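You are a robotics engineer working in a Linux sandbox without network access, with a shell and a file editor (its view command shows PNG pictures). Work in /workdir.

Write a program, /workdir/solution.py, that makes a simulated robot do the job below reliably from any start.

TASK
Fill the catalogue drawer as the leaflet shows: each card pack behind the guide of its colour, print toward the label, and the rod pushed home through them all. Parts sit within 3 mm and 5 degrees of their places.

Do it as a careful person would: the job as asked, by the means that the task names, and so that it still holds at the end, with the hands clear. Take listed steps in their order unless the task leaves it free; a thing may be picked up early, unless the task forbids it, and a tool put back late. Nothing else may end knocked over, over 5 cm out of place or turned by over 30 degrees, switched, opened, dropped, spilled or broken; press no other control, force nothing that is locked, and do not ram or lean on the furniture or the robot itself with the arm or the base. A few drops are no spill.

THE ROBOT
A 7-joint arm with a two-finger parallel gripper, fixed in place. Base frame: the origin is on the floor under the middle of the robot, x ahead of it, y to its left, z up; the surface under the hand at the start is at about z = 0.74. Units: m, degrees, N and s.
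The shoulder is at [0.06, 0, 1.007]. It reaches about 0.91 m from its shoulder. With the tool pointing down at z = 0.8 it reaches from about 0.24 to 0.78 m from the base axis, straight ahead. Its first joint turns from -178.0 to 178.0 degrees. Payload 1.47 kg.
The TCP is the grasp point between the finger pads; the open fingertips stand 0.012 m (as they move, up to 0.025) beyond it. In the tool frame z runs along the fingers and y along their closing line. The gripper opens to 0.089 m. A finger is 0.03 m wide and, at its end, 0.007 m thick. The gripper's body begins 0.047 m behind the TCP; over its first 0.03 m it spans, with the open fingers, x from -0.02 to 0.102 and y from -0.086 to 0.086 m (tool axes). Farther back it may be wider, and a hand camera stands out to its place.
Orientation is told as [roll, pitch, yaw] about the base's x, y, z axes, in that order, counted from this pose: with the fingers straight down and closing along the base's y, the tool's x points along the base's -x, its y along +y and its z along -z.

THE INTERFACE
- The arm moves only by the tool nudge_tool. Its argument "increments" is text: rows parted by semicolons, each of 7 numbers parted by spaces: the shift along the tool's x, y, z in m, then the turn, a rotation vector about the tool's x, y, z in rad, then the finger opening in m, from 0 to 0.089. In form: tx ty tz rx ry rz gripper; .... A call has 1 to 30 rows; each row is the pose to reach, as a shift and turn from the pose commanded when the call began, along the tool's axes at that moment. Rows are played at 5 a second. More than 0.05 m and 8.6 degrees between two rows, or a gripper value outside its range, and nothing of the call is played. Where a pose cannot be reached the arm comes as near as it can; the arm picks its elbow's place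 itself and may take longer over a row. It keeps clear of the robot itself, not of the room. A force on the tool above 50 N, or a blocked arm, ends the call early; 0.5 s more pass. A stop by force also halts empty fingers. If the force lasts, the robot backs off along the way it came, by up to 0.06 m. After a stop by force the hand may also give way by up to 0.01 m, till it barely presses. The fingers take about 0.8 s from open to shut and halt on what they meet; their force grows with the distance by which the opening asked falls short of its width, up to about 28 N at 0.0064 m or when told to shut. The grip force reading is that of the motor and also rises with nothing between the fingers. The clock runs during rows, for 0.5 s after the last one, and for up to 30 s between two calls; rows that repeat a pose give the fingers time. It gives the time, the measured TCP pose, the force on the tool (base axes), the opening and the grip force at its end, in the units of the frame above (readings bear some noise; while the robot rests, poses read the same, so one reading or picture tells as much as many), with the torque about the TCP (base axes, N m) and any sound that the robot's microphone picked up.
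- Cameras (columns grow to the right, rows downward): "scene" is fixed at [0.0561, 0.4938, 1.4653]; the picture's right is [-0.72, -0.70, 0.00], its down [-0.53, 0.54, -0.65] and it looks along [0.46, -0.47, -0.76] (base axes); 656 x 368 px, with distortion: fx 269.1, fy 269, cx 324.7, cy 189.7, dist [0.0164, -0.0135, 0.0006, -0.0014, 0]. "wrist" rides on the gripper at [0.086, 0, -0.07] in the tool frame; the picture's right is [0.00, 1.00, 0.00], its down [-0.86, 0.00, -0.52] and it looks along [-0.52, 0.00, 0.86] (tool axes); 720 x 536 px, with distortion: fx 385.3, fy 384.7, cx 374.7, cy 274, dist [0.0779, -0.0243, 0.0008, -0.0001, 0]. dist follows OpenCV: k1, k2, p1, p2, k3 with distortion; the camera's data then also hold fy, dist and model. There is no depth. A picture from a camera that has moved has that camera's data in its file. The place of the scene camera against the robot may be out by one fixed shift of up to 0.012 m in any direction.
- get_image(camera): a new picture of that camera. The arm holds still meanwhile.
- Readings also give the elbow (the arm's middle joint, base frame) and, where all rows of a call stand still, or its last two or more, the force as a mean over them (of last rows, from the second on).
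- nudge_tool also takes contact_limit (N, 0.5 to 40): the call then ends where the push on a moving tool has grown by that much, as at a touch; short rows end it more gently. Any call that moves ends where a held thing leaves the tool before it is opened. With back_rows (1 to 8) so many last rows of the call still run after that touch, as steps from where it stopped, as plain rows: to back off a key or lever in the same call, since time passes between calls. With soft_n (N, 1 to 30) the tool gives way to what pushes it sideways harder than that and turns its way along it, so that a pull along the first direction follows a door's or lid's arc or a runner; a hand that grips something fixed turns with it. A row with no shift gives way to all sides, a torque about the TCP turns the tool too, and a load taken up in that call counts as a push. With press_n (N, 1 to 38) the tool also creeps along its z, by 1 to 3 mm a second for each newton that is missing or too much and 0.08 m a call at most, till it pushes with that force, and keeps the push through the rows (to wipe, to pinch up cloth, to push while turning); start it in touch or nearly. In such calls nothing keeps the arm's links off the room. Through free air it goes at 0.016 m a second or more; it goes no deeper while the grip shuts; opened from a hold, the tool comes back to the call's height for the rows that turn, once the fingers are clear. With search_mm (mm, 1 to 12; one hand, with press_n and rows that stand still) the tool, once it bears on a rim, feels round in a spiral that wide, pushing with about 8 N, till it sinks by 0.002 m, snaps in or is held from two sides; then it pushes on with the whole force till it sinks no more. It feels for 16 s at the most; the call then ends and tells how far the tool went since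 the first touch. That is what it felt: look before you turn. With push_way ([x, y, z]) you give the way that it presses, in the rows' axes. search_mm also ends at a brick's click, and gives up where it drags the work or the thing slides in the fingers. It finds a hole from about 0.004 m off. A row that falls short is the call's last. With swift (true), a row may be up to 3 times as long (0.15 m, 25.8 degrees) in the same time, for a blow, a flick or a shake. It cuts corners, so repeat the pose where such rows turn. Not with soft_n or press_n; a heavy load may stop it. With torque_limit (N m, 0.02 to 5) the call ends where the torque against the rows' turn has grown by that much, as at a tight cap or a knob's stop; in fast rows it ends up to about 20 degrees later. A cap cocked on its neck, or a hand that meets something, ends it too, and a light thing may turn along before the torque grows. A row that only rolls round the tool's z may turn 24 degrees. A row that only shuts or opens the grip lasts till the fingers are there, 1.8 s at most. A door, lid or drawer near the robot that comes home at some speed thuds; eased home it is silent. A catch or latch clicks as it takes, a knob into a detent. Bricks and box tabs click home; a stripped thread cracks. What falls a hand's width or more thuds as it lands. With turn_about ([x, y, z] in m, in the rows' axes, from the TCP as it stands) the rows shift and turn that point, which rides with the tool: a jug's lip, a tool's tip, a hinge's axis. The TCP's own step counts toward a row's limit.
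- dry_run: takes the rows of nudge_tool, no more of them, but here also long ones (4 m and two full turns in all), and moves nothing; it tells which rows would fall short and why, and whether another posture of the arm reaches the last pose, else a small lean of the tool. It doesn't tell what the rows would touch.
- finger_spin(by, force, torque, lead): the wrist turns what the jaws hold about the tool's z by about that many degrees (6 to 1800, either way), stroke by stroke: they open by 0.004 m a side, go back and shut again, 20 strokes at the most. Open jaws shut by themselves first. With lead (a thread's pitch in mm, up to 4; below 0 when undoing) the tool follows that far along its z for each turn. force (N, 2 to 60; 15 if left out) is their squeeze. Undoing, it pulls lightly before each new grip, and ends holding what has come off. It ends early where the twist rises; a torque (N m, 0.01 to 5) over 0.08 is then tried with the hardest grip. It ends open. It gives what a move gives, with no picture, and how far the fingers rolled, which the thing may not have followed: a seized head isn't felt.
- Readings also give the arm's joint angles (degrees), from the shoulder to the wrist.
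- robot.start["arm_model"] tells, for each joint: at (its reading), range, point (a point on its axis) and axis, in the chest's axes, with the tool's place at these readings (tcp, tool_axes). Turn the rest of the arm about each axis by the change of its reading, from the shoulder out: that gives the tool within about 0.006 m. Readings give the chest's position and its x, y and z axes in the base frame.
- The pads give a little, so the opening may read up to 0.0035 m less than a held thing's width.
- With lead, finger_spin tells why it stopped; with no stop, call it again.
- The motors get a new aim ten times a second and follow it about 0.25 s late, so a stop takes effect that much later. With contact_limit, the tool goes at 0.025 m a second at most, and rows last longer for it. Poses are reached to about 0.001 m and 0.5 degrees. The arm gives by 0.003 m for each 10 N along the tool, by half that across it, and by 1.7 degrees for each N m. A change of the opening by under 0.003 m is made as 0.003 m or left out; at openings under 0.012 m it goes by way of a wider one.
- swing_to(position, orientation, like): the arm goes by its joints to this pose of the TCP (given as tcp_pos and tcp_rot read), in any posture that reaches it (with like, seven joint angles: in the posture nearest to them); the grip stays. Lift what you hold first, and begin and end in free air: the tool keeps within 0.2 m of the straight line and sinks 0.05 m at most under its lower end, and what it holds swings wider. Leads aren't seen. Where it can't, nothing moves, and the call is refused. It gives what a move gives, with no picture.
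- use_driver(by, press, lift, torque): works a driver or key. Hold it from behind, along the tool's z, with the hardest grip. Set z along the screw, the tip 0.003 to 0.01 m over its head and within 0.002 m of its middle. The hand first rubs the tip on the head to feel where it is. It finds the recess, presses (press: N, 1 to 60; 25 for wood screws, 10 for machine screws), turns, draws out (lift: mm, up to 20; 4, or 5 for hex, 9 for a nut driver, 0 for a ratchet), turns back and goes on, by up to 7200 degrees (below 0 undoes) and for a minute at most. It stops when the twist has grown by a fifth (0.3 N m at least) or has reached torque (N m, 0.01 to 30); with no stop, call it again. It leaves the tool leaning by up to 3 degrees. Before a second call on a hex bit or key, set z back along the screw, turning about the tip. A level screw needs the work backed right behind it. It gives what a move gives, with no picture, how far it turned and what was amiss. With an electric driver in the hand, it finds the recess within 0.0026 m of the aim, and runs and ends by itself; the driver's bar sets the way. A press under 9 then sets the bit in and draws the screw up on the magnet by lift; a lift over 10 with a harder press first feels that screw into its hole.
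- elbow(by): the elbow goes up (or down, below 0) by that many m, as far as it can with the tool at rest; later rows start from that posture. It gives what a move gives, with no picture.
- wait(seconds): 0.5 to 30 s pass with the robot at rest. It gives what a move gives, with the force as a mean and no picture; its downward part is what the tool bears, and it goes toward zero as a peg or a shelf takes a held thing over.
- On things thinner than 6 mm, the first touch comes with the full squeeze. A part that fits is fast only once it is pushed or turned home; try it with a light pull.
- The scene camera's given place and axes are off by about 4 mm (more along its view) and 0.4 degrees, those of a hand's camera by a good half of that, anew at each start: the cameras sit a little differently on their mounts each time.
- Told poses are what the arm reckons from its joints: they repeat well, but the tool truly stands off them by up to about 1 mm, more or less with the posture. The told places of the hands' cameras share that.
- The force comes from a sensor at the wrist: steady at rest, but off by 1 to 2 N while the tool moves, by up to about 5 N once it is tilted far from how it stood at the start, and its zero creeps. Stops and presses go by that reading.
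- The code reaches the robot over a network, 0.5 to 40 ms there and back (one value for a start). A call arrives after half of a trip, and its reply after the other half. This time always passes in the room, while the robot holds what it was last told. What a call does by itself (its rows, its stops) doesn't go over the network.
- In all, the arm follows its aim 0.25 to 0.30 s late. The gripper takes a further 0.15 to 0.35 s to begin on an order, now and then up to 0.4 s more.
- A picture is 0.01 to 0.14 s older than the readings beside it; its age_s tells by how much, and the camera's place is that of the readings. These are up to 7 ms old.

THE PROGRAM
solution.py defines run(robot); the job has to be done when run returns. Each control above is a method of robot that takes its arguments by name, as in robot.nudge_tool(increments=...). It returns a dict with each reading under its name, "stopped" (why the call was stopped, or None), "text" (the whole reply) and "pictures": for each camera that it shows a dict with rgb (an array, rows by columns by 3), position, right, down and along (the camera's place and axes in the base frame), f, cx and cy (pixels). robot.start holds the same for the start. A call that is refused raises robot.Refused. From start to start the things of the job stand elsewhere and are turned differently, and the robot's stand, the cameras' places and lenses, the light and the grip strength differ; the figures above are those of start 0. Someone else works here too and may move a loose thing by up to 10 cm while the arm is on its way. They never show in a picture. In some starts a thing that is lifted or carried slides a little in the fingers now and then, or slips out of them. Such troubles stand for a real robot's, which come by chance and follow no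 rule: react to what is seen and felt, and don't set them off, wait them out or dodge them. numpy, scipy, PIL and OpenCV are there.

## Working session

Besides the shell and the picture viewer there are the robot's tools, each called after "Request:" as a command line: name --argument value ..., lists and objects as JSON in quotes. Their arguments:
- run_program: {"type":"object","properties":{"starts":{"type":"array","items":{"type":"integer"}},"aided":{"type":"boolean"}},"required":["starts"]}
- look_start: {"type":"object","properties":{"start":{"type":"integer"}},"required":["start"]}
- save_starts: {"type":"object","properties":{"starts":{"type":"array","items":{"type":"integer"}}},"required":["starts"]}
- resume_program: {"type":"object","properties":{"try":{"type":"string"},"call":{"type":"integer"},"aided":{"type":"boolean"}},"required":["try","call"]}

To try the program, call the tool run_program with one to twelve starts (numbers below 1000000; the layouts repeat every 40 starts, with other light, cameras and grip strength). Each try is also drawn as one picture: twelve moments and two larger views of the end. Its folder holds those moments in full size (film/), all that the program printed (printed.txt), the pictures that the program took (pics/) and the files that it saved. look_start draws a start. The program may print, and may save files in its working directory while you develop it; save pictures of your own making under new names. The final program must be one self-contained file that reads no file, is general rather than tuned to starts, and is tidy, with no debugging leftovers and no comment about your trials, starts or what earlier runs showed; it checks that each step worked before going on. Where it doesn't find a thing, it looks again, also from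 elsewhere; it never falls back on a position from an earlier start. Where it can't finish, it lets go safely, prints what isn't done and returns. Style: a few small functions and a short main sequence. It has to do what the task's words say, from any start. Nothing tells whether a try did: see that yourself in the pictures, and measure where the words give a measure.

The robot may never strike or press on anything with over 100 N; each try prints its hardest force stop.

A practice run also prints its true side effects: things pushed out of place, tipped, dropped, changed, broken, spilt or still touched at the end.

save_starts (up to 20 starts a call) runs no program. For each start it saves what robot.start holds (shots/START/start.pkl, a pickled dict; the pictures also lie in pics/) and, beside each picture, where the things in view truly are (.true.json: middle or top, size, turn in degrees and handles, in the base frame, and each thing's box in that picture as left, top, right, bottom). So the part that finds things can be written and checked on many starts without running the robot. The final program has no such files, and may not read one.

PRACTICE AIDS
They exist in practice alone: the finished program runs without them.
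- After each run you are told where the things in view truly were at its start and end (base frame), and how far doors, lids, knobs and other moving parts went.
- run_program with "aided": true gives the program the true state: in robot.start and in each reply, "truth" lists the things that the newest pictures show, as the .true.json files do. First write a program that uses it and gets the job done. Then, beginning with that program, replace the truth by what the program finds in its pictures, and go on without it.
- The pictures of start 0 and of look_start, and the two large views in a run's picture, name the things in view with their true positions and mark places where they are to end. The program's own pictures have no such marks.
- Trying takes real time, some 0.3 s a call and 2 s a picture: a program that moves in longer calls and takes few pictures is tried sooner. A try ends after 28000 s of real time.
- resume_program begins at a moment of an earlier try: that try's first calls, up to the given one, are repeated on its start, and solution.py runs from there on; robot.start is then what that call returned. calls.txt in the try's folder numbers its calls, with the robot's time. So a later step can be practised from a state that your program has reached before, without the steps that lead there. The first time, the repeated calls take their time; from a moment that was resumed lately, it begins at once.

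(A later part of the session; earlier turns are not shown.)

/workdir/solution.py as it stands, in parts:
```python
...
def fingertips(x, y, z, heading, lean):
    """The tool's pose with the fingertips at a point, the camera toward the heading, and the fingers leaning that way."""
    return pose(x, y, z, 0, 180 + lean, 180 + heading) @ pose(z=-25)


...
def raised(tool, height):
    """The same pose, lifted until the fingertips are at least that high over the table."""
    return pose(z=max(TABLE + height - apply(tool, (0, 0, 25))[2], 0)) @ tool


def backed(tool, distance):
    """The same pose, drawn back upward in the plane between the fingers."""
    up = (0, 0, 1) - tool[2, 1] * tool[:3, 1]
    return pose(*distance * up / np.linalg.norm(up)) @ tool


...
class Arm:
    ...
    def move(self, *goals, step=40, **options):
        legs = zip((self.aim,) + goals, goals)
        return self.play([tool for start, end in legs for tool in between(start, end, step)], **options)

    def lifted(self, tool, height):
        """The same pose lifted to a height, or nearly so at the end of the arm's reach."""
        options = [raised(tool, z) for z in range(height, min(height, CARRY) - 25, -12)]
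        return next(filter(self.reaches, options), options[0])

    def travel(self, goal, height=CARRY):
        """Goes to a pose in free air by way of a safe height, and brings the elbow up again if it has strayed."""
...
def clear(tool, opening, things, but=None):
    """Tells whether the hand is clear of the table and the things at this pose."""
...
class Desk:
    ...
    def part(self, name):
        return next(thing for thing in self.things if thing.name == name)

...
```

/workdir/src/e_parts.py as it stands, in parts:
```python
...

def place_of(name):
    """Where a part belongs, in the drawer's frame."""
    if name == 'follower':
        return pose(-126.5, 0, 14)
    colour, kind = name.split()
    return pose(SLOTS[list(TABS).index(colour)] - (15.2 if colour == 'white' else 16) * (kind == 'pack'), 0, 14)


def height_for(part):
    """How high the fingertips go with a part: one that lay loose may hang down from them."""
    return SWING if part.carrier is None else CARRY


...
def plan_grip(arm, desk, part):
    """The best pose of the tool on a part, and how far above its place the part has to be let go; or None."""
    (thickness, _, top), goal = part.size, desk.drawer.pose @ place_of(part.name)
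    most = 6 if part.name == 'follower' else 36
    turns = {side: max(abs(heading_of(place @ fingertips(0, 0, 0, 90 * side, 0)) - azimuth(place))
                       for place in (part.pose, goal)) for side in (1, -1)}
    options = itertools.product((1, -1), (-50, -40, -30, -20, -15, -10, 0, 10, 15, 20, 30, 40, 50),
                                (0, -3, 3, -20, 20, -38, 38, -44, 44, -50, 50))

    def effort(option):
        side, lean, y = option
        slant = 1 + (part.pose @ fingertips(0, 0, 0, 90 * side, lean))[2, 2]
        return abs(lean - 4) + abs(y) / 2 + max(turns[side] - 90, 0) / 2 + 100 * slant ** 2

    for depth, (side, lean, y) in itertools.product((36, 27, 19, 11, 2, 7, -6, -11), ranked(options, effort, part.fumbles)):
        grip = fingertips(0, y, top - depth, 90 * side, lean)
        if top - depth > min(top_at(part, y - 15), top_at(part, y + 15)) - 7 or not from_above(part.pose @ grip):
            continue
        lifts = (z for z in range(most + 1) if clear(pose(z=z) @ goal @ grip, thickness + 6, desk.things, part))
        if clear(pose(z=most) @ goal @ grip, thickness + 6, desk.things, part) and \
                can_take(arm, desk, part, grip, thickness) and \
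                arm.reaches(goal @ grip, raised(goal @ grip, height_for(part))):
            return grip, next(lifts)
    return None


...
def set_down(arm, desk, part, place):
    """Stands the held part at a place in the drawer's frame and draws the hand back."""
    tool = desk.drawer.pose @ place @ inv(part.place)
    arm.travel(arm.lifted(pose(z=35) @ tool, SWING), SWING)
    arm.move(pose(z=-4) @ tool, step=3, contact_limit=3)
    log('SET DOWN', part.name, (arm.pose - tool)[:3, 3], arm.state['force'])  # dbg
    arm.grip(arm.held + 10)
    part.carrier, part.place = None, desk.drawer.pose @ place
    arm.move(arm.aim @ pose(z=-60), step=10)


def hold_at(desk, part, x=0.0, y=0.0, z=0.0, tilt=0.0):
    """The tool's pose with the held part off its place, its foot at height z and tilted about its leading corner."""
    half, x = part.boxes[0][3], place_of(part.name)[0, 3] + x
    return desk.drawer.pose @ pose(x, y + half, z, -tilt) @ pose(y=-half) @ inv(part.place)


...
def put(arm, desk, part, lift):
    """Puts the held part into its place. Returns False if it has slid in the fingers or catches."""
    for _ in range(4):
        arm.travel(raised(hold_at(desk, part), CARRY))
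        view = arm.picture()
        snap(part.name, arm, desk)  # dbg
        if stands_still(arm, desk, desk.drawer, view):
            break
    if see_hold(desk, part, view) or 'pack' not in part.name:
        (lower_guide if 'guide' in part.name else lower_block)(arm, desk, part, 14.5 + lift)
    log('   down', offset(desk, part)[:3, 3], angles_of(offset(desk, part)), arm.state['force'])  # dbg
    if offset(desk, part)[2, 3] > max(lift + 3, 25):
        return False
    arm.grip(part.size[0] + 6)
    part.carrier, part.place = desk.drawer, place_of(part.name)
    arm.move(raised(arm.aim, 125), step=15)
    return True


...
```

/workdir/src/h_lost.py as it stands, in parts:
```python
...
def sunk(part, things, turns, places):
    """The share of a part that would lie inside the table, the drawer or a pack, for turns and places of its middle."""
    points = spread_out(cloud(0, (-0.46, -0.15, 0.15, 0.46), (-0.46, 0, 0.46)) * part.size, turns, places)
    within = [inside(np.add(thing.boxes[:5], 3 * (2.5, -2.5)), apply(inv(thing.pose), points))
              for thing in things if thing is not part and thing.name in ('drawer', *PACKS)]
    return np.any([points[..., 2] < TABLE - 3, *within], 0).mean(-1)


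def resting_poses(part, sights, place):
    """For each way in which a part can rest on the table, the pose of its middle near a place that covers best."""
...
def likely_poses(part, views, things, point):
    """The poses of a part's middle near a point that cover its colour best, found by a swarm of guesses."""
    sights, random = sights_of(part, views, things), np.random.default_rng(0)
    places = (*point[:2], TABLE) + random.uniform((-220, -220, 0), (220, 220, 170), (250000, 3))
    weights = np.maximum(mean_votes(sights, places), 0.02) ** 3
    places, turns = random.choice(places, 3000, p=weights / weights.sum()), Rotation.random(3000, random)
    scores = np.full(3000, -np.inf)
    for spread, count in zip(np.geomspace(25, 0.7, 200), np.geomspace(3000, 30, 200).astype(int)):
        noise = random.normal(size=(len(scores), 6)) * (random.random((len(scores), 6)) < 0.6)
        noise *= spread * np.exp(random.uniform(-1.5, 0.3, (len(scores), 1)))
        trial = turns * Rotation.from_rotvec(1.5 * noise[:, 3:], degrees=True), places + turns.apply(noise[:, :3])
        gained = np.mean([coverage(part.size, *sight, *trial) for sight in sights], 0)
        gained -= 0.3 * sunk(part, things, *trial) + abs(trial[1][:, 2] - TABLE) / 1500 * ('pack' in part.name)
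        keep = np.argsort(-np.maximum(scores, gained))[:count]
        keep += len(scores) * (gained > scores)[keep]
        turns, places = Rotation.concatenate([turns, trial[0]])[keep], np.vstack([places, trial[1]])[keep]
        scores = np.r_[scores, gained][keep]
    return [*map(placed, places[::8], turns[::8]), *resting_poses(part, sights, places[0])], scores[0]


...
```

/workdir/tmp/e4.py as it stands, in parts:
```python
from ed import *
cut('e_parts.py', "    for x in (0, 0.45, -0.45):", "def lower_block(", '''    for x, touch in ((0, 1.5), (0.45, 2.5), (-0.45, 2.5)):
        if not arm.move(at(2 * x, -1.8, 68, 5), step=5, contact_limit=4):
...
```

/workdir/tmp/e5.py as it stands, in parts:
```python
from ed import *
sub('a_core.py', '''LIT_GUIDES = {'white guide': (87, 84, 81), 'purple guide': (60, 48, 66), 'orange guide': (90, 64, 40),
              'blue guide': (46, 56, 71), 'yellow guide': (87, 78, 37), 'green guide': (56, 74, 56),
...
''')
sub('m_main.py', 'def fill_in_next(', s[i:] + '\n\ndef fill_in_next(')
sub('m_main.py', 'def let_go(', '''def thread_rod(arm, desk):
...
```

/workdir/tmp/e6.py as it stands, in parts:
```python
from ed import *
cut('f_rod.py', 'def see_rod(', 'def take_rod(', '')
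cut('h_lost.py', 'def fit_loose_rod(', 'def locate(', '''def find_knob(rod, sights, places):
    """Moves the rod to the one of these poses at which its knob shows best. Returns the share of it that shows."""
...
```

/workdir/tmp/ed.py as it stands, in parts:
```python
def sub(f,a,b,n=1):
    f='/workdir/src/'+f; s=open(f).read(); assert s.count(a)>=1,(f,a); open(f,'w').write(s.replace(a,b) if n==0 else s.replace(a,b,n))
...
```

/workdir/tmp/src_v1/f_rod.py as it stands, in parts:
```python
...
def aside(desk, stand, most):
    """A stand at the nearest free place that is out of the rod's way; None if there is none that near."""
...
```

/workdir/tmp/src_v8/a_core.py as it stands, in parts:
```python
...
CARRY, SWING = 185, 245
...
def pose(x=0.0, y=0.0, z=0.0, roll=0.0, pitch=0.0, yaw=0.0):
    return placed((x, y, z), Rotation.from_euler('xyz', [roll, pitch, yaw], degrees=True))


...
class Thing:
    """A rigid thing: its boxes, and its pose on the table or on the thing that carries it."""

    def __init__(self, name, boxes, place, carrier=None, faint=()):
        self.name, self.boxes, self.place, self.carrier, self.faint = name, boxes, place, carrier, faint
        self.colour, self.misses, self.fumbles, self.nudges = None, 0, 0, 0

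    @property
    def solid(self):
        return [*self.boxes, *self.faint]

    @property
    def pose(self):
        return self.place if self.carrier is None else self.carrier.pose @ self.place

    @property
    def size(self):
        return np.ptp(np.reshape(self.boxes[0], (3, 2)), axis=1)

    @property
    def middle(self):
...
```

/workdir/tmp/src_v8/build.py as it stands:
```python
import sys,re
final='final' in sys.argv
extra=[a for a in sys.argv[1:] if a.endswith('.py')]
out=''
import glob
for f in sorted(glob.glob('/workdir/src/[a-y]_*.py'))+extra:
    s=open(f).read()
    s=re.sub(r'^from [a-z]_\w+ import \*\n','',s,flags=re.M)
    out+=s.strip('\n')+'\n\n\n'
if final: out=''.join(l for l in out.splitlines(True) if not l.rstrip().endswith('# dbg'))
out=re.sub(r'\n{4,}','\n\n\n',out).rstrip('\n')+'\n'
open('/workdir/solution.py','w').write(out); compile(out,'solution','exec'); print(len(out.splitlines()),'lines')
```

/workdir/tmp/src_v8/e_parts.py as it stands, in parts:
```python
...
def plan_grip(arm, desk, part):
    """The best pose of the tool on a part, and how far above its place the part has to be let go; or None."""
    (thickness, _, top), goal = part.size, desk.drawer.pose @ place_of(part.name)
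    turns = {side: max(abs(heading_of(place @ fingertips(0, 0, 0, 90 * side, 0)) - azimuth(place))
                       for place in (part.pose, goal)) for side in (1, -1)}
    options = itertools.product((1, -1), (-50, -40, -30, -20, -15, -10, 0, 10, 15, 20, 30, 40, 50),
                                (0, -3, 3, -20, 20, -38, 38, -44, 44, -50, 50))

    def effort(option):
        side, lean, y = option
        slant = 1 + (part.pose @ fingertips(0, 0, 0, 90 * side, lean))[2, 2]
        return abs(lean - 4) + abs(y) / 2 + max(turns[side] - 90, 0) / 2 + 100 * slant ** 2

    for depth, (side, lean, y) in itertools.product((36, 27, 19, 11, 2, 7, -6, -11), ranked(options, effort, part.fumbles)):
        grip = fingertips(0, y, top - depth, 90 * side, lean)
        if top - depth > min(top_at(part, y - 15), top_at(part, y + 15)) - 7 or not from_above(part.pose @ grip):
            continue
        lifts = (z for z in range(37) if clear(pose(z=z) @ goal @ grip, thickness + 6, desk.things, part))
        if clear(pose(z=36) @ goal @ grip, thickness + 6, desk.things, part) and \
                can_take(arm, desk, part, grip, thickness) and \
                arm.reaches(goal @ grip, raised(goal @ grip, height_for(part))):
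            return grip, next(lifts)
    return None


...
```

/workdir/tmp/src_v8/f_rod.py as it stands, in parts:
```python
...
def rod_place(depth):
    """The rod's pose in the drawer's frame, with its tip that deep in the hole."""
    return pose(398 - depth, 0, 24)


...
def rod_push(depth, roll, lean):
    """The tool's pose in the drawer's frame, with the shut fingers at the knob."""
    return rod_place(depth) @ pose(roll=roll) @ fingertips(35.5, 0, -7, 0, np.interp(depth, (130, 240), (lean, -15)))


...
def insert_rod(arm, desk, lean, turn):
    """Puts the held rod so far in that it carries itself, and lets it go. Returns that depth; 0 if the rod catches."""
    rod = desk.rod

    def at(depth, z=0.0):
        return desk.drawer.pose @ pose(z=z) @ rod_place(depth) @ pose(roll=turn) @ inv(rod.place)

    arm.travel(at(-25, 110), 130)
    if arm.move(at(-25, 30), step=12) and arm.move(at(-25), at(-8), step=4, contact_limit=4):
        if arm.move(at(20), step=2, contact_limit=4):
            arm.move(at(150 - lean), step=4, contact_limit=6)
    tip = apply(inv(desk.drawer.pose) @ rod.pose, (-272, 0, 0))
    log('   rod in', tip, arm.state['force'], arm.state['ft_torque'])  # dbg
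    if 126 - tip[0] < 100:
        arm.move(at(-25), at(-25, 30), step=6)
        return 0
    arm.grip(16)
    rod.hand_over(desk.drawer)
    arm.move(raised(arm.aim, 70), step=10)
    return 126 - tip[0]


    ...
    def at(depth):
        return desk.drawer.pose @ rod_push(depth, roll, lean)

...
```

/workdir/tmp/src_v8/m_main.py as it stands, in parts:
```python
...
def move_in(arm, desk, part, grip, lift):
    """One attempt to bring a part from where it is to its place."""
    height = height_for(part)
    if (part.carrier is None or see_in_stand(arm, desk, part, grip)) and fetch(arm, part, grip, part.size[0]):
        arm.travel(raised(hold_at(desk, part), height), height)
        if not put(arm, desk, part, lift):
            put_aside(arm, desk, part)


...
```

```bash
cd /workdir/src; PYTHONPATH=/workdir/tmp python - <<'E'
from ed import *
sub('e_parts.py','''    most = 6 if part.name == 'follower' else 36
''','')
sub('e_parts.py','for z in range(most + 1) if','for z in range(37) if')
sub('e_parts.py','if clear(pose(z=most) @ goal','if clear(pose(z=36) @ goal')
sub('e_parts.py','''def place_of(name):''','''# How far below its top a part may be held. The fingers don't fit between two guides, so a pack falls by as much
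# when it is let go, and the farther it falls, the more it jumps aside.
DEPTHS = {'follower': (24, 14), 'pack': (14, 9), 'guide': (36, 27, 19, 11, 2, 7, -6, -11)}


def place_of(name):''')
sub('e_parts.py','itertools.product((36, 27, 19, 11, 2, 7, -6, -11), ranked','itertools.product(DEPTHS[part.kind], ranked')
sub('e_parts.py','15.2 if','15.5 if')
sub('e_parts.py','''    arm.travel(arm.lifted(pose(z=35) @ tool, SWING), SWING)
    arm.move(pose(z=-4) @ tool, step=3, contact_limit=3)''','''    arm.travel(arm.lifted(backed(tool, 50), SWING), SWING)
    arm.move(backed(tool, 50), backed(tool, -4), step=3, contact_limit=3)''')
sub('e_parts.py','arm.travel(raised(hold_at(desk, part), CARRY))','arm.travel(arm.lifted(hold_at(desk, part), CARRY + 12))')
sub('m_main.py','''    height = height_for(part)
''','''    height = height_for(part) + 12
''')
sub('m_main.py','arm.travel(raised(hold_at(desk, part), height), height)','arm.travel(arm.lifted(hold_at(desk, part), height), height)')
sub('a_core.py','''    @property
    def solid(self):''','''    @property
    def kind(self):
        return self.name.split()[-1]

    @property
    def solid(self):''')
import re
for f in ('e_parts.py','h_lost.py','m_main.py'):
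    s=open(f).read()
    s=re.sub(r"'(guide|pack)' not in part\.name",r"part.kind != '\1'",s); s=re.sub(r"'(guide|pack)' in part\.name",r"part.kind == '\1'",s); open(f,'w').write(s)
sub('h_lost.py','''    return [*map(placed, places[::8], turns[::8]), *resting_poses(part, sights, places[0])], scores[0]''','''    resting = resting_poses(part, sights, places[0]) if part.kind == 'pack' else ()
    return [*map(placed, places[::8], turns[::8]), *resting], scores[0]''')
sub('h_lost.py','3 * (2.5, -2.5))','(2.5, -2.5, 2.5, -2.5, -3, -2.5))')
sub('f_rod.py','''Returns that depth; 0 if the rod catches."""''','''Returns that depth; 0 if the rod catches.

    The hand rises a little on the way, so that the tip bears down: a pack that it lifted would be dragged along."""''')
sub('f_rod.py','arm.move(at(150 - lean), step=4','arm.move(at(90, 2), at(150 - lean, 3), step=4')
sub('f_rod.py','''    return rod_place(depth) @ pose(roll=roll) @ fingertips(35.5, 0, -7, 0, np.interp(depth, (130, 240), (lean, -15)))''','''    z, lean = (np.interp(depth, (130, 240), ends) for ends in ((-10, -7), (lean, -15)))
    return rod_place(depth) @ pose(roll=roll) @ fingertips(35.5, 0, z, 0, lean)''')
E
python build.py ../tmp/x20.py; awk 'length>120 && !/# dbg/' ../solution.py
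```

```text
1704 lines
    """The tool's pose with the fingertips at a point, the camera toward the heading, and the fingers leaning that way."""
        """Joint angles for a pose of the tool, with the elbow up and a little reach to spare; None if there are none."""
```

Request:
run_program --starts '[255,257,258,259,260,264,265,266,267,268,269,270]' --aided true

```text
start 255: the program ran to its end; ended at 907 s after 531 calls; force stops 0; side effects: none; picture: runs/055_start255/film.png
truly, at the start (base frame, m): catalogue drawer middle [0.551, 0.015, 0.787], turned -113.0 degrees; guide card middle [0.414, -0.375, 0.793], turned -63.0 degrees; card pack middle [0.653, 0.382, 0.783], turned -115.0 degrees; guide card middle [0.463, -0.471, 0.793], turned -63.0 degrees; card pack middle [0.326, 0.403, 0.783], turned -89.0 degrees; guide card middle [0.365, -0.279, 0.793], turned -63.0 degrees; card pack middle [0.328, 0.235, 0.783], turned -89.0 degrees; guide card middle [0.43, -0.407, 0.793], turned -63.0 degrees; card pack middle [0.63, 0.331, 0.783], turned -115.0 degrees; guide card middle [0.381, -0.311, 0.793], turned -63.0 degrees; card pack middle [0.327, 0.291, 0.783], turned -89.0 degrees; guide card middle [0.447, -0.439, 0.793], turned -63.0 degrees; card pack middle [0.677, 0.433, 0.783], turned -115.0 degrees; guide card middle [0.398, -0.343, 0.793], turned -63.0 degrees; card pack middle [0.326, 0.347, 0.783], turned -89.0 degrees; follower block middle [0.607, 0.28, 0.785], turned -115.0 degrees
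truly, at the end (base frame, m): catalogue drawer middle [0.551, 0.016, 0.787], turned -89.0 degrees; guide card middle [0.552, -0.086, 0.801], turned -89.0 degrees; card pack middle [0.552, -0.069, 0.791], turned -89.0 degrees; guide card middle [0.553, -0.054, 0.801], turned -89.0 degrees; card pack middle [0.553, -0.04, 0.791], turned -89.0 degrees; guide card middle [0.552, -0.022, 0.801], turned -89.0 degrees; card pack middle [0.552, -0.005, 0.791], turned -89.0 degrees; guide card middle [0.551, 0.01, 0.801], turned -89.0 degrees; card pack middle [0.551, 0.026, 0.791], turned -89.0 degrees; guide card middle [0.551, 0.042, 0.801], turned -89.0 degrees; card pack middle [0.551, 0.059, 0.791], turned -89.0 degrees; guide card middle [0.55, 0.074, 0.801], turned -89.0 degrees; card pack middle [0.55, 0.09, 0.791], turned -88.0 degrees; guide card middle [0.55, 0.106, 0.801], turned -89.0 degrees; card pack middle [0.549, 0.121, 0.791], turned -88.0 degrees; follower block middle [0.548, 0.142, 0.793], turned -89.0 degrees
The drawer is filled and the rod is home.

start 257: the program ran to its end; ended at 839 s after 507 calls; force stops 0; side effects: none; picture: runs/055_start257/film.png
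truly, at the start (base frame, m): catalogue drawer middle [0.626, -0.089, 0.787], turned -89.0 degrees; guide card middle [0.433, -0.376, 0.793], turned -93.0 degrees; card pack middle [0.689, 0.266, 0.783], turned -102.0 degrees; guide card middle [0.428, -0.484, 0.793], turned -93.0 degrees; card pack middle [0.458, 0.329, 0.783], turned -94.0 degrees; guide card middle [0.438, -0.268, 0.793], turned -93.0 degrees; card pack middle [0.446, 0.162, 0.783], turned -94.0 degrees; guide card middle [0.431, -0.412, 0.793], turned -93.0 degrees; card pack middle [0.677, 0.211, 0.783], turned -102.0 degrees; guide card middle [0.436, -0.304, 0.793], turned -93.0 degrees; card pack middle [0.45, 0.217, 0.783], turned -94.0 degrees; guide card middle [0.43, -0.448, 0.793], turned -93.0 degrees; card pack middle [0.7, 0.321, 0.783], turned -102.0 degrees; guide card middle [0.434, -0.34, 0.793], turned -93.0 degrees; card pack middle [0.454, 0.273, 0.783], turned -94.0 degrees; follower block middle [0.665, 0.156, 0.785], turned -102.0 degrees
truly, at the end (base frame, m): catalogue drawer middle [0.627, -0.089, 0.787], turned -89.0 degrees; guide card middle [0.628, -0.191, 0.801], turned -90.0 degrees; card pack middle [0.627, -0.173, 0.791], turned -91.0 degrees; guide card middle [0.628, -0.158, 0.801], turned -89.0 degrees; card pack middle [0.627, -0.14, 0.791], turned -89.0 degrees; guide card middle [0.627, -0.126, 0.801], turned -89.0 degrees; card pack middle [0.626, -0.111, 0.791], turned -90.0 degrees; guide card middle [0.627, -0.094, 0.801], turned -89.0 degrees; card pack middle [0.626, -0.078, 0.791], turned -91.0 degrees; guide card middle [0.627, -0.062, 0.801], turned -89.0 degrees; card pack middle [0.627, -0.047, 0.791], turned -89.0 degrees; guide card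 middle [0.627, -0.03, 0.801], turned -89.0 degrees; card pack middle [0.626, -0.015, 0.791], turned -90.0 degrees; guide card middle [0.626, 0.001, 0.801], turned -89.0 degrees; card pack middle [0.626, 0.017, 0.791], turned -89.0 degrees; follower block middle [0.626, 0.038, 0.793], turned -89.0 degrees
The drawer is filled and the rod is home.

start 258: the program ran to its end; ended at 1221 s after 619 calls; force stops 0; side effects: none; picture: runs/055_start258/film.png
truly, at the start (base frame, m): catalogue drawer middle [0.624, -0.064, 0.787], turned 79.0 degrees; guide card middle [0.564, -0.443, 0.793], turned -81.0 degrees; card pack middle [0.686, 0.267, 0.783], turned -98.0 degrees; guide card middle [0.58, -0.55, 0.793], turned -81.0 degrees; card pack middle [0.425, 0.323, 0.783], turned -91.0 degrees; guide card middle [0.548, -0.336, 0.793], turned -81.0 degrees; card pack middle [0.422, 0.155, 0.783], turned -91.0 degrees; guide card middle [0.569, -0.479, 0.793], turned -81.0 degrees; card pack middle [0.678, 0.211, 0.783], turned -98.0 degrees; guide card middle [0.553, -0.372, 0.793], turned -81.0 degrees; card pack middle [0.423, 0.211, 0.783], turned -91.0 degrees; guide card middle [0.574, -0.514, 0.793], turned -81.0 degrees; card pack middle [0.694, 0.322, 0.783], turned -98.0 degrees; guide card middle [0.558, -0.408, 0.793], turned -81.0 degrees; card pack middle [0.424, 0.267, 0.783], turned -91.0 degrees; follower block middle [0.67, 0.156, 0.785], turned -98.0 degrees
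truly, at the end (base frame, m): catalogue drawer middle [0.615, -0.062, 0.787], turned 103.0 degrees; guide card middle [0.593, 0.037, 0.801], turned 103.0 degrees; card pack middle [0.596, 0.022, 0.791], turned 104.0 degrees; guide card middle [0.6, 0.006, 0.801], turned 103.0 degrees; card pack middle [0.604, -0.01, 0.791], turned 104.0 degrees; guide card middle [0.607, -0.026, 0.801], turned 103.0 degrees; card pack middle [0.611, -0.041, 0.791], turned 104.0 degrees; guide card middle [0.614, -0.056, 0.801], turned 103.0 degrees; card pack middle [0.618, -0.072, 0.791], turned 104.0 degrees; guide card middle [0.622, -0.088, 0.801], turned 103.0 degrees; card pack middle [0.625, -0.103, 0.791], turned 103.0 degrees; guide card middle [0.628, -0.119, 0.801], turned 103.0 degrees; card pack middle [0.632, -0.136, 0.791], turned 103.0 degrees; guide card middle [0.636, -0.15, 0.801], turned 103.0 degrees; card pack middle [0.639, -0.165, 0.791], turned 103.0 degrees; follower block middle [0.644, -0.186, 0.793], turned 103.0 degrees
The drawer is filled and the rod is home.

start 259: the program ran to its end; ended at 1119 s after 631 calls; force stops 0; side effects: none; picture: runs/055_start259/film.png
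truly, at the start (base frame, m): catalogue drawer middle [0.623, -0.048, 0.787], turned -77.0 degrees; guide card middle [0.541, -0.381, 0.793], turned -124.0 degrees; card pack middle [0.679, 0.307, 0.783], turned -101.0 degrees; guide card middle [0.48, -0.47, 0.793], turned -124.0 degrees; card pack middle [0.432, 0.365, 0.783], turned -93.0 degrees; guide card middle [0.602, -0.291, 0.793], turned -124.0 degrees; card pack middle [0.423, 0.197, 0.783], turned -93.0 degrees; guide card middle [0.521, -0.41, 0.793], turned -124.0 degrees; card pack middle [0.668, 0.252, 0.783], turned -101.0 degrees; guide card middle [0.582, -0.321, 0.793], turned -124.0 degrees; card pack middle [0.426, 0.253, 0.783], turned -93.0 degrees; guide card middle [0.501, -0.44, 0.793], turned -124.0 degrees; card pack middle [0.689, 0.362, 0.783], turned -101.0 degrees; guide card middle [0.561, -0.351, 0.793], turned -124.0 degrees; card pack middle [0.429, 0.309, 0.783], turned -93.0 degrees; follower block middle [0.657, 0.197, 0.785], turned -101.0 degrees
truly, at the end (base frame, m): catalogue drawer middle [0.621, -0.048, 0.787], turned -72.0 degrees; guide card middle [0.652, -0.145, 0.801], turned -72.0 degrees; card pack middle [0.646, -0.13, 0.791], turned -72.0 degrees; guide card middle [0.643, -0.115, 0.801], turned -72.0 degrees; card pack middle [0.637, -0.096, 0.791], turned -72.0 degrees; guide card middle [0.633, -0.084, 0.801], turned -72.0 degrees; card pack middle [0.628, -0.068, 0.791], turned -72.0 degrees; guide card middle [0.623, -0.053, 0.801], turned -72.0 degrees; card pack middle [0.618, -0.038, 0.791], turned -71.0 degrees; guide card middle [0.613, -0.023, 0.801], turned -72.0 degrees; card pack middle [0.608, -0.007, 0.791], turned -71.0 degrees;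 guide card middle [0.604, 0.008, 0.801], turned -72.0 degrees; card pack middle [0.599, 0.022, 0.791], turned -72.0 degrees; guide card middle [0.593, 0.038, 0.801], turned -72.0 degrees; card pack middle [0.589, 0.052, 0.791], turned -72.0 degrees; follower block middle [0.582, 0.071, 0.793], turned -73.0 degrees
The drawer is filled and the rod is home.

start 260: the program ran to its end; ended at 736 s after 452 calls; force stops 0; side effects: none; picture: runs/055_start260/film.png
truly, at the start (base frame, m): catalogue drawer middle [0.574, -0.055, 0.787], turned -84.0 degrees; guide card middle [0.521, -0.375, 0.793], turned -72.0 degrees; card pack middle [0.592, 0.325, 0.783], turned -69.0 degrees; guide card middle [0.554, -0.478, 0.793], turned -72.0 degrees; card pack middle [0.381, 0.362, 0.783], turned -81.0 degrees; guide card middle [0.488, -0.272, 0.793], turned -72.0 degrees; card pack middle [0.406, 0.196, 0.783], turned -81.0 degrees; guide card middle [0.532, -0.409, 0.793], turned -72.0 degrees; card pack middle [0.612, 0.273, 0.783], turned -69.0 degrees; guide card middle [0.499, -0.306, 0.793], turned -72.0 degrees; card pack middle [0.398, 0.252, 0.783], turned -81.0 degrees; guide card middle [0.543, -0.444, 0.793], turned -72.0 degrees; card pack middle [0.573, 0.378, 0.783], turned -69.0 degrees; guide card middle [0.51, -0.341, 0.793], turned -72.0 degrees; card pack middle [0.389, 0.307, 0.783], turned -81.0 degrees; follower block middle [0.632, 0.22, 0.785], turned -69.0 degrees
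truly, at the end (base frame, m): catalogue drawer middle [0.572, -0.055, 0.787], turned -78.0 degrees; guide card middle [0.594, -0.155, 0.801], turned -78.0 degrees; card pack middle [0.59, -0.138, 0.791], turned -78.0 degrees; guide card middle [0.586, -0.123, 0.801], turned -78.0 degrees; card pack middle [0.584, -0.109, 0.791], turned -78.0 degrees; guide card middle [0.58, -0.092, 0.801], turned -78.0 degrees; card pack middle [0.577, -0.075, 0.791], turned -78.0 degrees; guide card middle [0.574, -0.06, 0.801], turned -78.0 degrees; card pack middle [0.571, -0.044, 0.791], turned -77.0 degrees; guide card middle [0.567, -0.029, 0.801], turned -78.0 degrees; card pack middle [0.563, -0.012, 0.791], turned -77.0 degrees; guide card middle [0.561, 0.003, 0.801], turned -78.0 degrees; card pack middle [0.556, 0.018, 0.791], turned -78.0 degrees; guide card middle [0.553, 0.033, 0.801], turned -78.0 degrees; card pack middle [0.55, 0.048, 0.791], turned -78.0 degrees; follower block middle [0.545, 0.068, 0.793], turned -78.0 degrees
The drawer is filled and the rod is home.

start 264: the program ran to its end; ended at 880 s after 506 calls; force stops 0; side effects: none; picture: runs/055_start264/film.png
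truly, at the start (base frame, m): catalogue drawer middle [0.587, 0.003, 0.787], turned -89.0 degrees; guide card middle [0.492, -0.409, 0.793], turned -114.0 degrees; card pack middle [0.629, 0.325, 0.783], turned -91.0 degrees; guide card middle [0.448, -0.508, 0.793], turned -114.0 degrees; card pack middle [0.39, 0.335, 0.783], turned -89.0 degrees; guide card middle [0.535, -0.31, 0.793], turned -114.0 degrees; card pack middle [0.393, 0.167, 0.783], turned -89.0 degrees; guide card middle [0.477, -0.442, 0.793], turned -114.0 degrees; card pack middle [0.628, 0.269, 0.783], turned -91.0 degrees; guide card middle [0.521, -0.343, 0.793], turned -114.0 degrees; card pack middle [0.392, 0.223, 0.783], turned -89.0 degrees; guide card middle [0.463, -0.475, 0.793], turned -114.0 degrees; card pack middle [0.63, 0.381, 0.783], turned -91.0 degrees; guide card middle [0.506, -0.376, 0.793], turned -114.0 degrees; card pack middle [0.391, 0.279, 0.783], turned -89.0 degrees; follower block middle [0.626, 0.213, 0.785], turned -91.0 degrees
truly, at the end (base frame, m): catalogue drawer middle [0.586, 0.003, 0.787], turned -81.0 degrees; guide card middle [0.603, -0.097, 0.801], turned -80.0 degrees; card pack middle [0.601, -0.081, 0.791], turned -80.0 degrees; guide card middle [0.598, -0.065, 0.801], turned -81.0 degrees; card pack middle [0.594, -0.047, 0.791], turned -81.0 degrees; guide card middle [0.593, -0.034, 0.801], turned -81.0 degrees; card pack middle [0.589, -0.018, 0.791], turned -79.0 degrees; guide card middle [0.587, -0.002, 0.801], turned -81.0 degrees; card pack middle [0.584, 0.014, 0.791], turned -80.0 degrees; guide card middle [0.581, 0.03, 0.801], turned -81.0 degrees; card pack middle [0.578, 0.044, 0.791], turned -81.0 degrees; guide card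 middle [0.576, 0.061, 0.801], turned -81.0 degrees; card pack middle [0.573, 0.076, 0.791], turned -81.0 degrees; guide card middle [0.571, 0.092, 0.801], turned -80.0 degrees; card pack middle [0.568, 0.108, 0.791], turned -80.0 degrees; follower block middle [0.564, 0.128, 0.793], turned -81.0 degrees
The drawer is filled and the rod is home.

start 265: the program ran to its end; ended at 950 s after 542 calls; force stops 0; side effects: none; picture: runs/055_start265/film.png
truly, at the start (base frame, m): catalogue drawer middle [0.535, -0.122, 0.787], turned -94.0 degrees; guide card middle [0.424, -0.486, 0.793], turned -99.0 degrees; card pack middle [0.564, 0.226, 0.783], turned -72.0 degrees; guide card middle [0.406, -0.593, 0.793], turned -99.0 degrees; card pack middle [0.329, 0.279, 0.783], turned -80.0 degrees; guide card middle [0.442, -0.38, 0.793], turned -99.0 degrees; card pack middle [0.357, 0.113, 0.783], turned -80.0 degrees; guide card middle [0.418, -0.522, 0.793], turned -99.0 degrees; card pack middle [0.582, 0.173, 0.783], turned -72.0 degrees; guide card middle [0.436, -0.415, 0.793], turned -99.0 degrees; card pack middle [0.348, 0.169, 0.783], turned -80.0 degrees; guide card middle [0.412, -0.557, 0.793], turned -99.0 degrees; card pack middle [0.546, 0.279, 0.783], turned -72.0 degrees; guide card middle [0.43, -0.451, 0.793], turned -99.0 degrees; card pack middle [0.339, 0.224, 0.783], turned -80.0 degrees; follower block middle [0.599, 0.12, 0.785], turned -72.0 degrees
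truly, at the end (base frame, m): catalogue drawer middle [0.538, -0.125, 0.787], turned -89.0 degrees; guide card middle [0.541, -0.226, 0.801], turned -89.0 degrees; card pack middle [0.539, -0.21, 0.791], turned -87.0 degrees; guide card middle [0.54, -0.194, 0.801], turned -89.0 degrees; card pack middle [0.54, -0.177, 0.791], turned -89.0 degrees; guide card middle [0.54, -0.162, 0.801], turned -89.0 degrees; card pack middle [0.539, -0.146, 0.791], turned -88.0 degrees; guide card middle [0.539, -0.13, 0.801], turned -89.0 degrees; card pack middle [0.538, -0.113, 0.791], turned -88.0 degrees; guide card middle [0.538, -0.098, 0.801], turned -89.0 degrees; card pack middle [0.537, -0.083, 0.791], turned -90.0 degrees; guide card middle [0.537, -0.066, 0.801], turned -89.0 degrees; card pack middle [0.537, -0.051, 0.791], turned -88.0 degrees; guide card middle [0.536, -0.035, 0.801], turned -89.0 degrees; card pack middle [0.537, -0.019, 0.791], turned -88.0 degrees; follower block middle [0.535, 0.003, 0.793], turned -89.0 degrees
The drawer is filled and the rod is home.

start 266: the program ran to its end; ended at 1990 s after 761 calls; force stops 1, the hardest at 50 N; side effects: none; picture: runs/055_start266/film.png
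truly, at the start (base frame, m): catalogue drawer middle [0.684, -0.123, 0.787], turned -88.0 degrees; guide card middle [0.602, -0.463, 0.793], turned -125.0 degrees; card pack middle [0.651, 0.24, 0.783], turned -82.0 degrees; guide card middle [0.54, -0.551, 0.793], turned -125.0 degrees; card pack middle [0.472, 0.315, 0.783], turned -90.0 degrees; guide card middle [0.663, -0.374, 0.793], turned -125.0 degrees; card pack middle [0.474, 0.147, 0.783], turned -90.0 degrees; guide card middle [0.581, -0.492, 0.793], turned -125.0 degrees; card pack middle [0.659, 0.184, 0.783], turned -82.0 degrees; guide card middle [0.643, -0.403, 0.793], turned -125.0 degrees; card pack middle [0.473, 0.203, 0.783], turned -90.0 degrees; guide card middle [0.561, -0.522, 0.793], turned -125.0 degrees; card pack middle [0.643, 0.295, 0.783], turned -82.0 degrees; guide card middle [0.622, -0.433, 0.793], turned -125.0 degrees; card pack middle [0.473, 0.259, 0.783], turned -90.0 degrees; follower block middle [0.667, 0.129, 0.785], turned -82.0 degrees
truly, at the end (base frame, m): catalogue drawer middle [0.694, -0.093, 0.787], turned -84.0 degrees; guide card middle [0.704, -0.193, 0.801], turned -84.0 degrees; card pack middle [0.702, -0.178, 0.791], turned -84.0 degrees; guide card middle [0.701, -0.338, 0.741], turned -94.0 degrees; card pack middle [0.472, 0.315, 0.783], turned -90.0 degrees; guide card middle [0.626, -0.385, 0.793], turned -125.0 degrees; card pack middle [0.474, 0.147, 0.783], turned -90.0 degrees; guide card middle [0.542, -0.505, 0.793], turned -125.0 degrees; card pack middle [0.659, 0.184, 0.783], turned -82.0 degrees; guide card middle [0.605, -0.413, 0.793], turned -125.0 degrees; card pack middle [0.473, 0.203, 0.783], turned -90.0 degrees; guide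 card middle [0.523, -0.533, 0.793], turned -125.0 degrees; card pack middle [0.643, 0.295, 0.783], turned -82.0 degrees; guide card middle [0.699, -0.074, 0.755], turned -94.0 degrees; card pack middle [0.683, 0.015, 0.791], turned -84.0 degrees; follower block middle [0.682, 0.034, 0.793], turned -84.0 degrees
Stopped, as the white guide cannot be taken as it lies. Not in place: white guide, purple guide, purple pack, orange guide, orange pack, blue guide, blue pack, yellow guide, yellow pack, green guide, green pack, rod

start 267: the program ran to its end; ended at 858 s after 516 calls; force stops 0; side effects: none; picture: runs/055_start267/film.png
truly, at the start (base frame, m): catalogue drawer middle [0.532, 0.006, 0.787], turned -85.0 degrees; guide card middle [0.416, -0.317, 0.793], turned -85.0 degrees; card pack middle [0.608, 0.347, 0.783], turned -98.0 degrees; guide card middle [0.425, -0.425, 0.793], turned -85.0 degrees; card pack middle [0.389, 0.42, 0.783], turned -92.0 degrees; guide card middle [0.407, -0.209, 0.793], turned -85.0 degrees; card pack middle [0.384, 0.252, 0.783], turned -92.0 degrees; guide card middle [0.419, -0.353, 0.793], turned -85.0 degrees; card pack middle [0.6, 0.291, 0.783], turned -98.0 degrees; guide card middle [0.41, -0.245, 0.793], turned -85.0 degrees; card pack middle [0.385, 0.308, 0.783], turned -92.0 degrees; guide card middle [0.422, -0.389, 0.793], turned -85.0 degrees; card pack middle [0.615, 0.402, 0.783], turned -98.0 degrees; guide card middle [0.413, -0.281, 0.793], turned -85.0 degrees; card pack middle [0.387, 0.364, 0.783], turned -92.0 degrees; follower block middle [0.593, 0.236, 0.785], turned -98.0 degrees
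truly, at the end (base frame, m): catalogue drawer middle [0.533, 0.006, 0.787], turned -85.0 degrees; guide card middle [0.542, -0.095, 0.801], turned -85.0 degrees; card pack middle [0.541, -0.078, 0.791], turned -85.0 degrees; guide card middle [0.539, -0.063, 0.801], turned -85.0 degrees; card pack middle [0.538, -0.047, 0.791], turned -85.0 degrees; guide card middle [0.536, -0.031, 0.801], turned -85.0 degrees; card pack middle [0.535, -0.015, 0.791], turned -85.0 degrees; guide card middle [0.534, 0.0, 0.801], turned -85.0 degrees; card pack middle [0.533, 0.017, 0.791], turned -84.0 degrees; guide card middle [0.531, 0.032, 0.801], turned -85.0 degrees; card pack middle [0.529, 0.048, 0.791], turned -86.0 degrees; guide card middle [0.527, 0.064, 0.801], turned -85.0 degrees; card pack middle [0.527, 0.08, 0.791], turned -85.0 degrees; guide card middle [0.524, 0.096, 0.801], turned -85.0 degrees; card pack middle [0.524, 0.111, 0.791], turned -85.0 degrees; follower block middle [0.521, 0.132, 0.793], turned -85.0 degrees
The drawer is filled and the rod is home.

start 268: the program ran to its end; ended at 815 s after 476 calls; force stops 0; side effects: none; picture: runs/055_start268/film.png
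truly, at the start (base frame, m): catalogue drawer middle [0.605, -0.008, 0.787], turned -77.0 degrees; guide card middle [0.466, -0.343, 0.793], turned -69.0 degrees; card pack middle [0.575, 0.314, 0.783], turned -99.0 degrees; guide card middle [0.504, -0.444, 0.793], turned -69.0 degrees; card pack middle [0.376, 0.365, 0.783], turned -87.0 degrees; guide card middle [0.428, -0.242, 0.793], turned -69.0 degrees; card pack middle [0.387, 0.197, 0.783], turned -87.0 degrees; guide card middle [0.479, -0.377, 0.793], turned -69.0 degrees; card pack middle [0.566, 0.259, 0.783], turned -99.0 degrees; guide card middle [0.441, -0.276, 0.793], turned -69.0 degrees; card pack middle [0.383, 0.253, 0.783], turned -87.0 degrees; guide card middle [0.492, -0.41, 0.793], turned -69.0 degrees; card pack middle [0.583, 0.37, 0.783], turned -99.0 degrees; guide card middle [0.454, -0.309, 0.793], turned -69.0 degrees; card pack middle [0.38, 0.309, 0.783], turned -87.0 degrees; follower block middle [0.557, 0.204, 0.785], turned -99.0 degrees
truly, at the end (base frame, m): catalogue drawer middle [0.604, -0.008, 0.787], turned -77.0 degrees; guide card middle [0.627, -0.107, 0.801], turned -77.0 degrees; card pack middle [0.623, -0.09, 0.791], turned -76.0 degrees; guide card middle [0.62, -0.076, 0.801], turned -77.0 degrees; card pack middle [0.617, -0.059, 0.791], turned -76.0 degrees; guide card middle [0.613, -0.045, 0.801], turned -77.0 degrees; card pack middle [0.609, -0.028, 0.791], turned -77.0 degrees; guide card middle [0.605, -0.014, 0.801], turned -77.0 degrees; card pack middle [0.602, 0.003, 0.791], turned -75.0 degrees; guide card middle [0.598, 0.018, 0.801], turned -77.0 degrees; card pack middle [0.594, 0.034, 0.791], turned -76.0 degrees; guide card middle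 [0.591, 0.049, 0.801], turned -77.0 degrees; card pack middle [0.587, 0.064, 0.791], turned -77.0 degrees; guide card middle [0.583, 0.08, 0.801], turned -77.0 degrees; card pack middle [0.58, 0.094, 0.791], turned -78.0 degrees; follower block middle [0.575, 0.113, 0.793], turned -77.0 degrees
The drawer is filled and the rod is home.

start 269: the program ran to its end; ended at 808 s after 456 calls; force stops 0; side effects: none; picture: runs/055_start269/film.png
truly, at the start (base frame, m): catalogue drawer middle [0.478, 0.0, 0.787], turned 91.0 degrees; guide card middle [0.464, -0.34, 0.793], turned -92.0 degrees; card pack middle [0.565, 0.335, 0.783], turned -101.0 degrees; guide card middle [0.461, -0.448, 0.793], turned -92.0 degrees; card pack middle [0.345, 0.42, 0.783], turned -89.0 degrees; guide card middle [0.467, -0.232, 0.793], turned -92.0 degrees; card pack middle [0.348, 0.252, 0.783], turned -89.0 degrees; guide card middle [0.463, -0.376, 0.793], turned -92.0 degrees; card pack middle [0.554, 0.281, 0.783], turned -101.0 degrees; guide card middle [0.466, -0.268, 0.793], turned -92.0 degrees; card pack middle [0.347, 0.308, 0.783], turned -89.0 degrees; guide card middle [0.462, -0.412, 0.793], turned -92.0 degrees; card pack middle [0.576, 0.39, 0.783], turned -101.0 degrees; guide card middle [0.465, -0.304, 0.793], turned -92.0 degrees; card pack middle [0.346, 0.364, 0.783], turned -89.0 degrees; follower block middle [0.543, 0.226, 0.785], turned -101.0 degrees
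truly, at the end (base frame, m): catalogue drawer middle [0.478, 0.0, 0.787], turned 91.0 degrees; guide card middle [0.476, 0.101, 0.801], turned 91.0 degrees; card pack middle [0.476, 0.086, 0.791], turned 93.0 degrees; guide card middle [0.476, 0.069, 0.801], turned 91.0 degrees; card pack middle [0.476, 0.051, 0.791], turned 92.0 degrees; guide card middle [0.477, 0.037, 0.801], turned 91.0 degrees; card pack middle [0.478, 0.022, 0.791], turned 92.0 degrees; guide card middle [0.477, 0.005, 0.801], turned 91.0 degrees; card pack middle [0.478, -0.01, 0.791], turned 92.0 degrees; guide card middle [0.478, -0.027, 0.801], turned 91.0 degrees; card pack middle [0.479, -0.042, 0.791], turned 92.0 degrees; guide card middle [0.479, -0.059, 0.801], turned 91.0 degrees; card pack middle [0.48, -0.074, 0.791], turned 91.0 degrees; guide card middle [0.479, -0.091, 0.801], turned 91.0 degrees; card pack middle [0.48, -0.106, 0.791], turned 92.0 degrees; follower block middle [0.479, -0.127, 0.793], turned 92.0 degrees
The drawer is filled and the rod is home.

start 270: the program ran to its end; ended at 2125 s after 815 calls; force stops 0; side effects: none; picture: runs/055_start270/film.png
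truly, at the start (base frame, m): catalogue drawer middle [0.594, -0.063, 0.787], turned -82.0 degrees; guide card middle [0.485, -0.424, 0.793], turned -70.0 degrees; card pack middle [0.637, 0.319, 0.783], turned -97.0 degrees; guide card middle [0.521, -0.526, 0.793], turned -70.0 degrees; card pack middle [0.395, 0.365, 0.783], turned -94.0 degrees; guide card middle [0.448, -0.322, 0.793], turned -70.0 degrees; card pack middle [0.383, 0.197, 0.783], turned -94.0 degrees; guide card middle [0.497, -0.458, 0.793], turned -70.0 degrees; card pack middle [0.631, 0.263, 0.783], turned -97.0 degrees; guide card middle [0.46, -0.356, 0.793], turned -70.0 degrees; card pack middle [0.387, 0.253, 0.783], turned -94.0 degrees; guide card middle [0.509, -0.492, 0.793], turned -70.0 degrees; card pack middle [0.644, 0.374, 0.783], turned -97.0 degrees; guide card middle [0.472, -0.39, 0.793], turned -70.0 degrees; card pack middle [0.391, 0.309, 0.783], turned -94.0 degrees; follower block middle [0.624, 0.207, 0.785], turned -97.0 degrees
truly, at the end (base frame, m): catalogue drawer middle [0.595, -0.062, 0.787], turned -82.0 degrees; guide card middle [0.484, -0.422, 0.793], turned -70.0 degrees; card pack middle [0.653, 0.267, 0.778], turned -106.0 degrees; guide card middle [0.521, -0.524, 0.793], turned -70.0 degrees; card pack middle [0.395, 0.365, 0.783], turned -94.0 degrees; guide card middle [0.6, -0.099, 0.801], turned -82.0 degrees; card pack middle [0.597, -0.083, 0.791], turned -83.0 degrees; guide card middle [0.596, -0.067, 0.801], turned -82.0 degrees; card pack middle [0.638, 0.205, 0.77], turned -109.0 degrees; guide card middle [0.591, -0.037, 0.801], turned -82.0 degrees; card pack middle [0.589, -0.02, 0.791], turned -82.0 degrees; guide card middle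 [0.587, -0.004, 0.801], turned -82.0 degrees; card pack middle [0.669, 0.32, 0.775], turned -106.0 degrees; guide card middle [0.582, 0.028, 0.801], turned -82.0 degrees; card pack middle [0.581, 0.042, 0.791], turned -82.0 degrees; follower block middle [0.578, 0.064, 0.793], turned -82.0 degrees
Stopped, as the blue pack has fallen and was not found again. Not in place: purple pack, blue pack, green guide, green pack, red guide, red pack, rod
```

```bash
cd /workdir; ls; ls src tmp | head -150; wc -l src/*.py; ls runs | tail -15
```

```text
pics
runs
shots
solution.py
src
start0
tmp
src:
a_core.py
b_find.py
build.py
c_arm.py
d_job.py
e_parts.py
f_rod.py
g_room.py
h_lost.py
m_main.py

tmp:
RL.pkl
W.pkl
a.png
a1.png
a2.png
a205.png
a212.png
a217.png
a230.png
a4.png
b.png
ba.py
ba0.pkl
cfg.py
cfg2.py
col.py
colours.pkl
data.py
dbg.py
drops.py
e1.py
e2.py
e3.py
e4.py
e5.py
e6.py
ed.py
ev.py
ev25.sh
gt.pkl
gt_keep.pkl
kin.py
l0.txt
l1.txt
l2.txt
last.py
lay.py
lib0.py
loc.py
located.pkl
log.txt
lv.py
m1.py
m_scene_0.png
m_scene_10.png
m_wrist_0.png
m_wrist_10.png
mc_guide.pkl
mc_pack.pkl
meas.py
mkset.py
mont.py
mp.py
none.pkl
o1.png
o2.png
placed.py
placed2.py
r64.py
r65.py
reach.py
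res.py
res64.pkl
rows.pkl
set.pkl
show.py
snapio.py
src_v1
src_v2
src_v3
src_v4
src_v5
src_v6
src_v7
src_v8
stress.py
sum.sh
sv.py
t1.py
t10.py
t11.py
t12.py
t13.py
t14.py
t15.py
t16.py
t2.py
t20.py
t21.py
t22.py
t23.py
t24.py
t25.py
t25.txt
t26.py
t27.py
t28.py
t29.py
t3.py
t30.py
t31.py
t32.py
t33.py
t34.py
t35.py
t36.py
t37.py
t38.py
t39.py
t4.py
t40.py
t41.py
t42.py
t43.py
t44.py
t45.py
t46.py
t5.py
t50.py
t51.py
t52.py
t53.py
t54.py
t55.py
t56.py
t6.py
t60.py
t61.py
t62.py
t63.py
t64.py
t65.py
t66.py
t67.py
t68.py
t69.py
t7.py
  320 src/a_core.py
  132 src/b_find.py
   12 src/build.py
  168 src/c_arm.py
  141 src/d_job.py
  227 src/e_parts.py
  112 src/f_rod.py
  118 src/g_room.py
  358 src/h_lost.py
  123 src/m_main.py
 1711 total
052_start257
053_start257
054_start257
055_start255
055_start257
055_start258
055_start259
055_start260
055_start264
055_start265
055_start266
055_start267
055_start268
055_start269
055_start270
```

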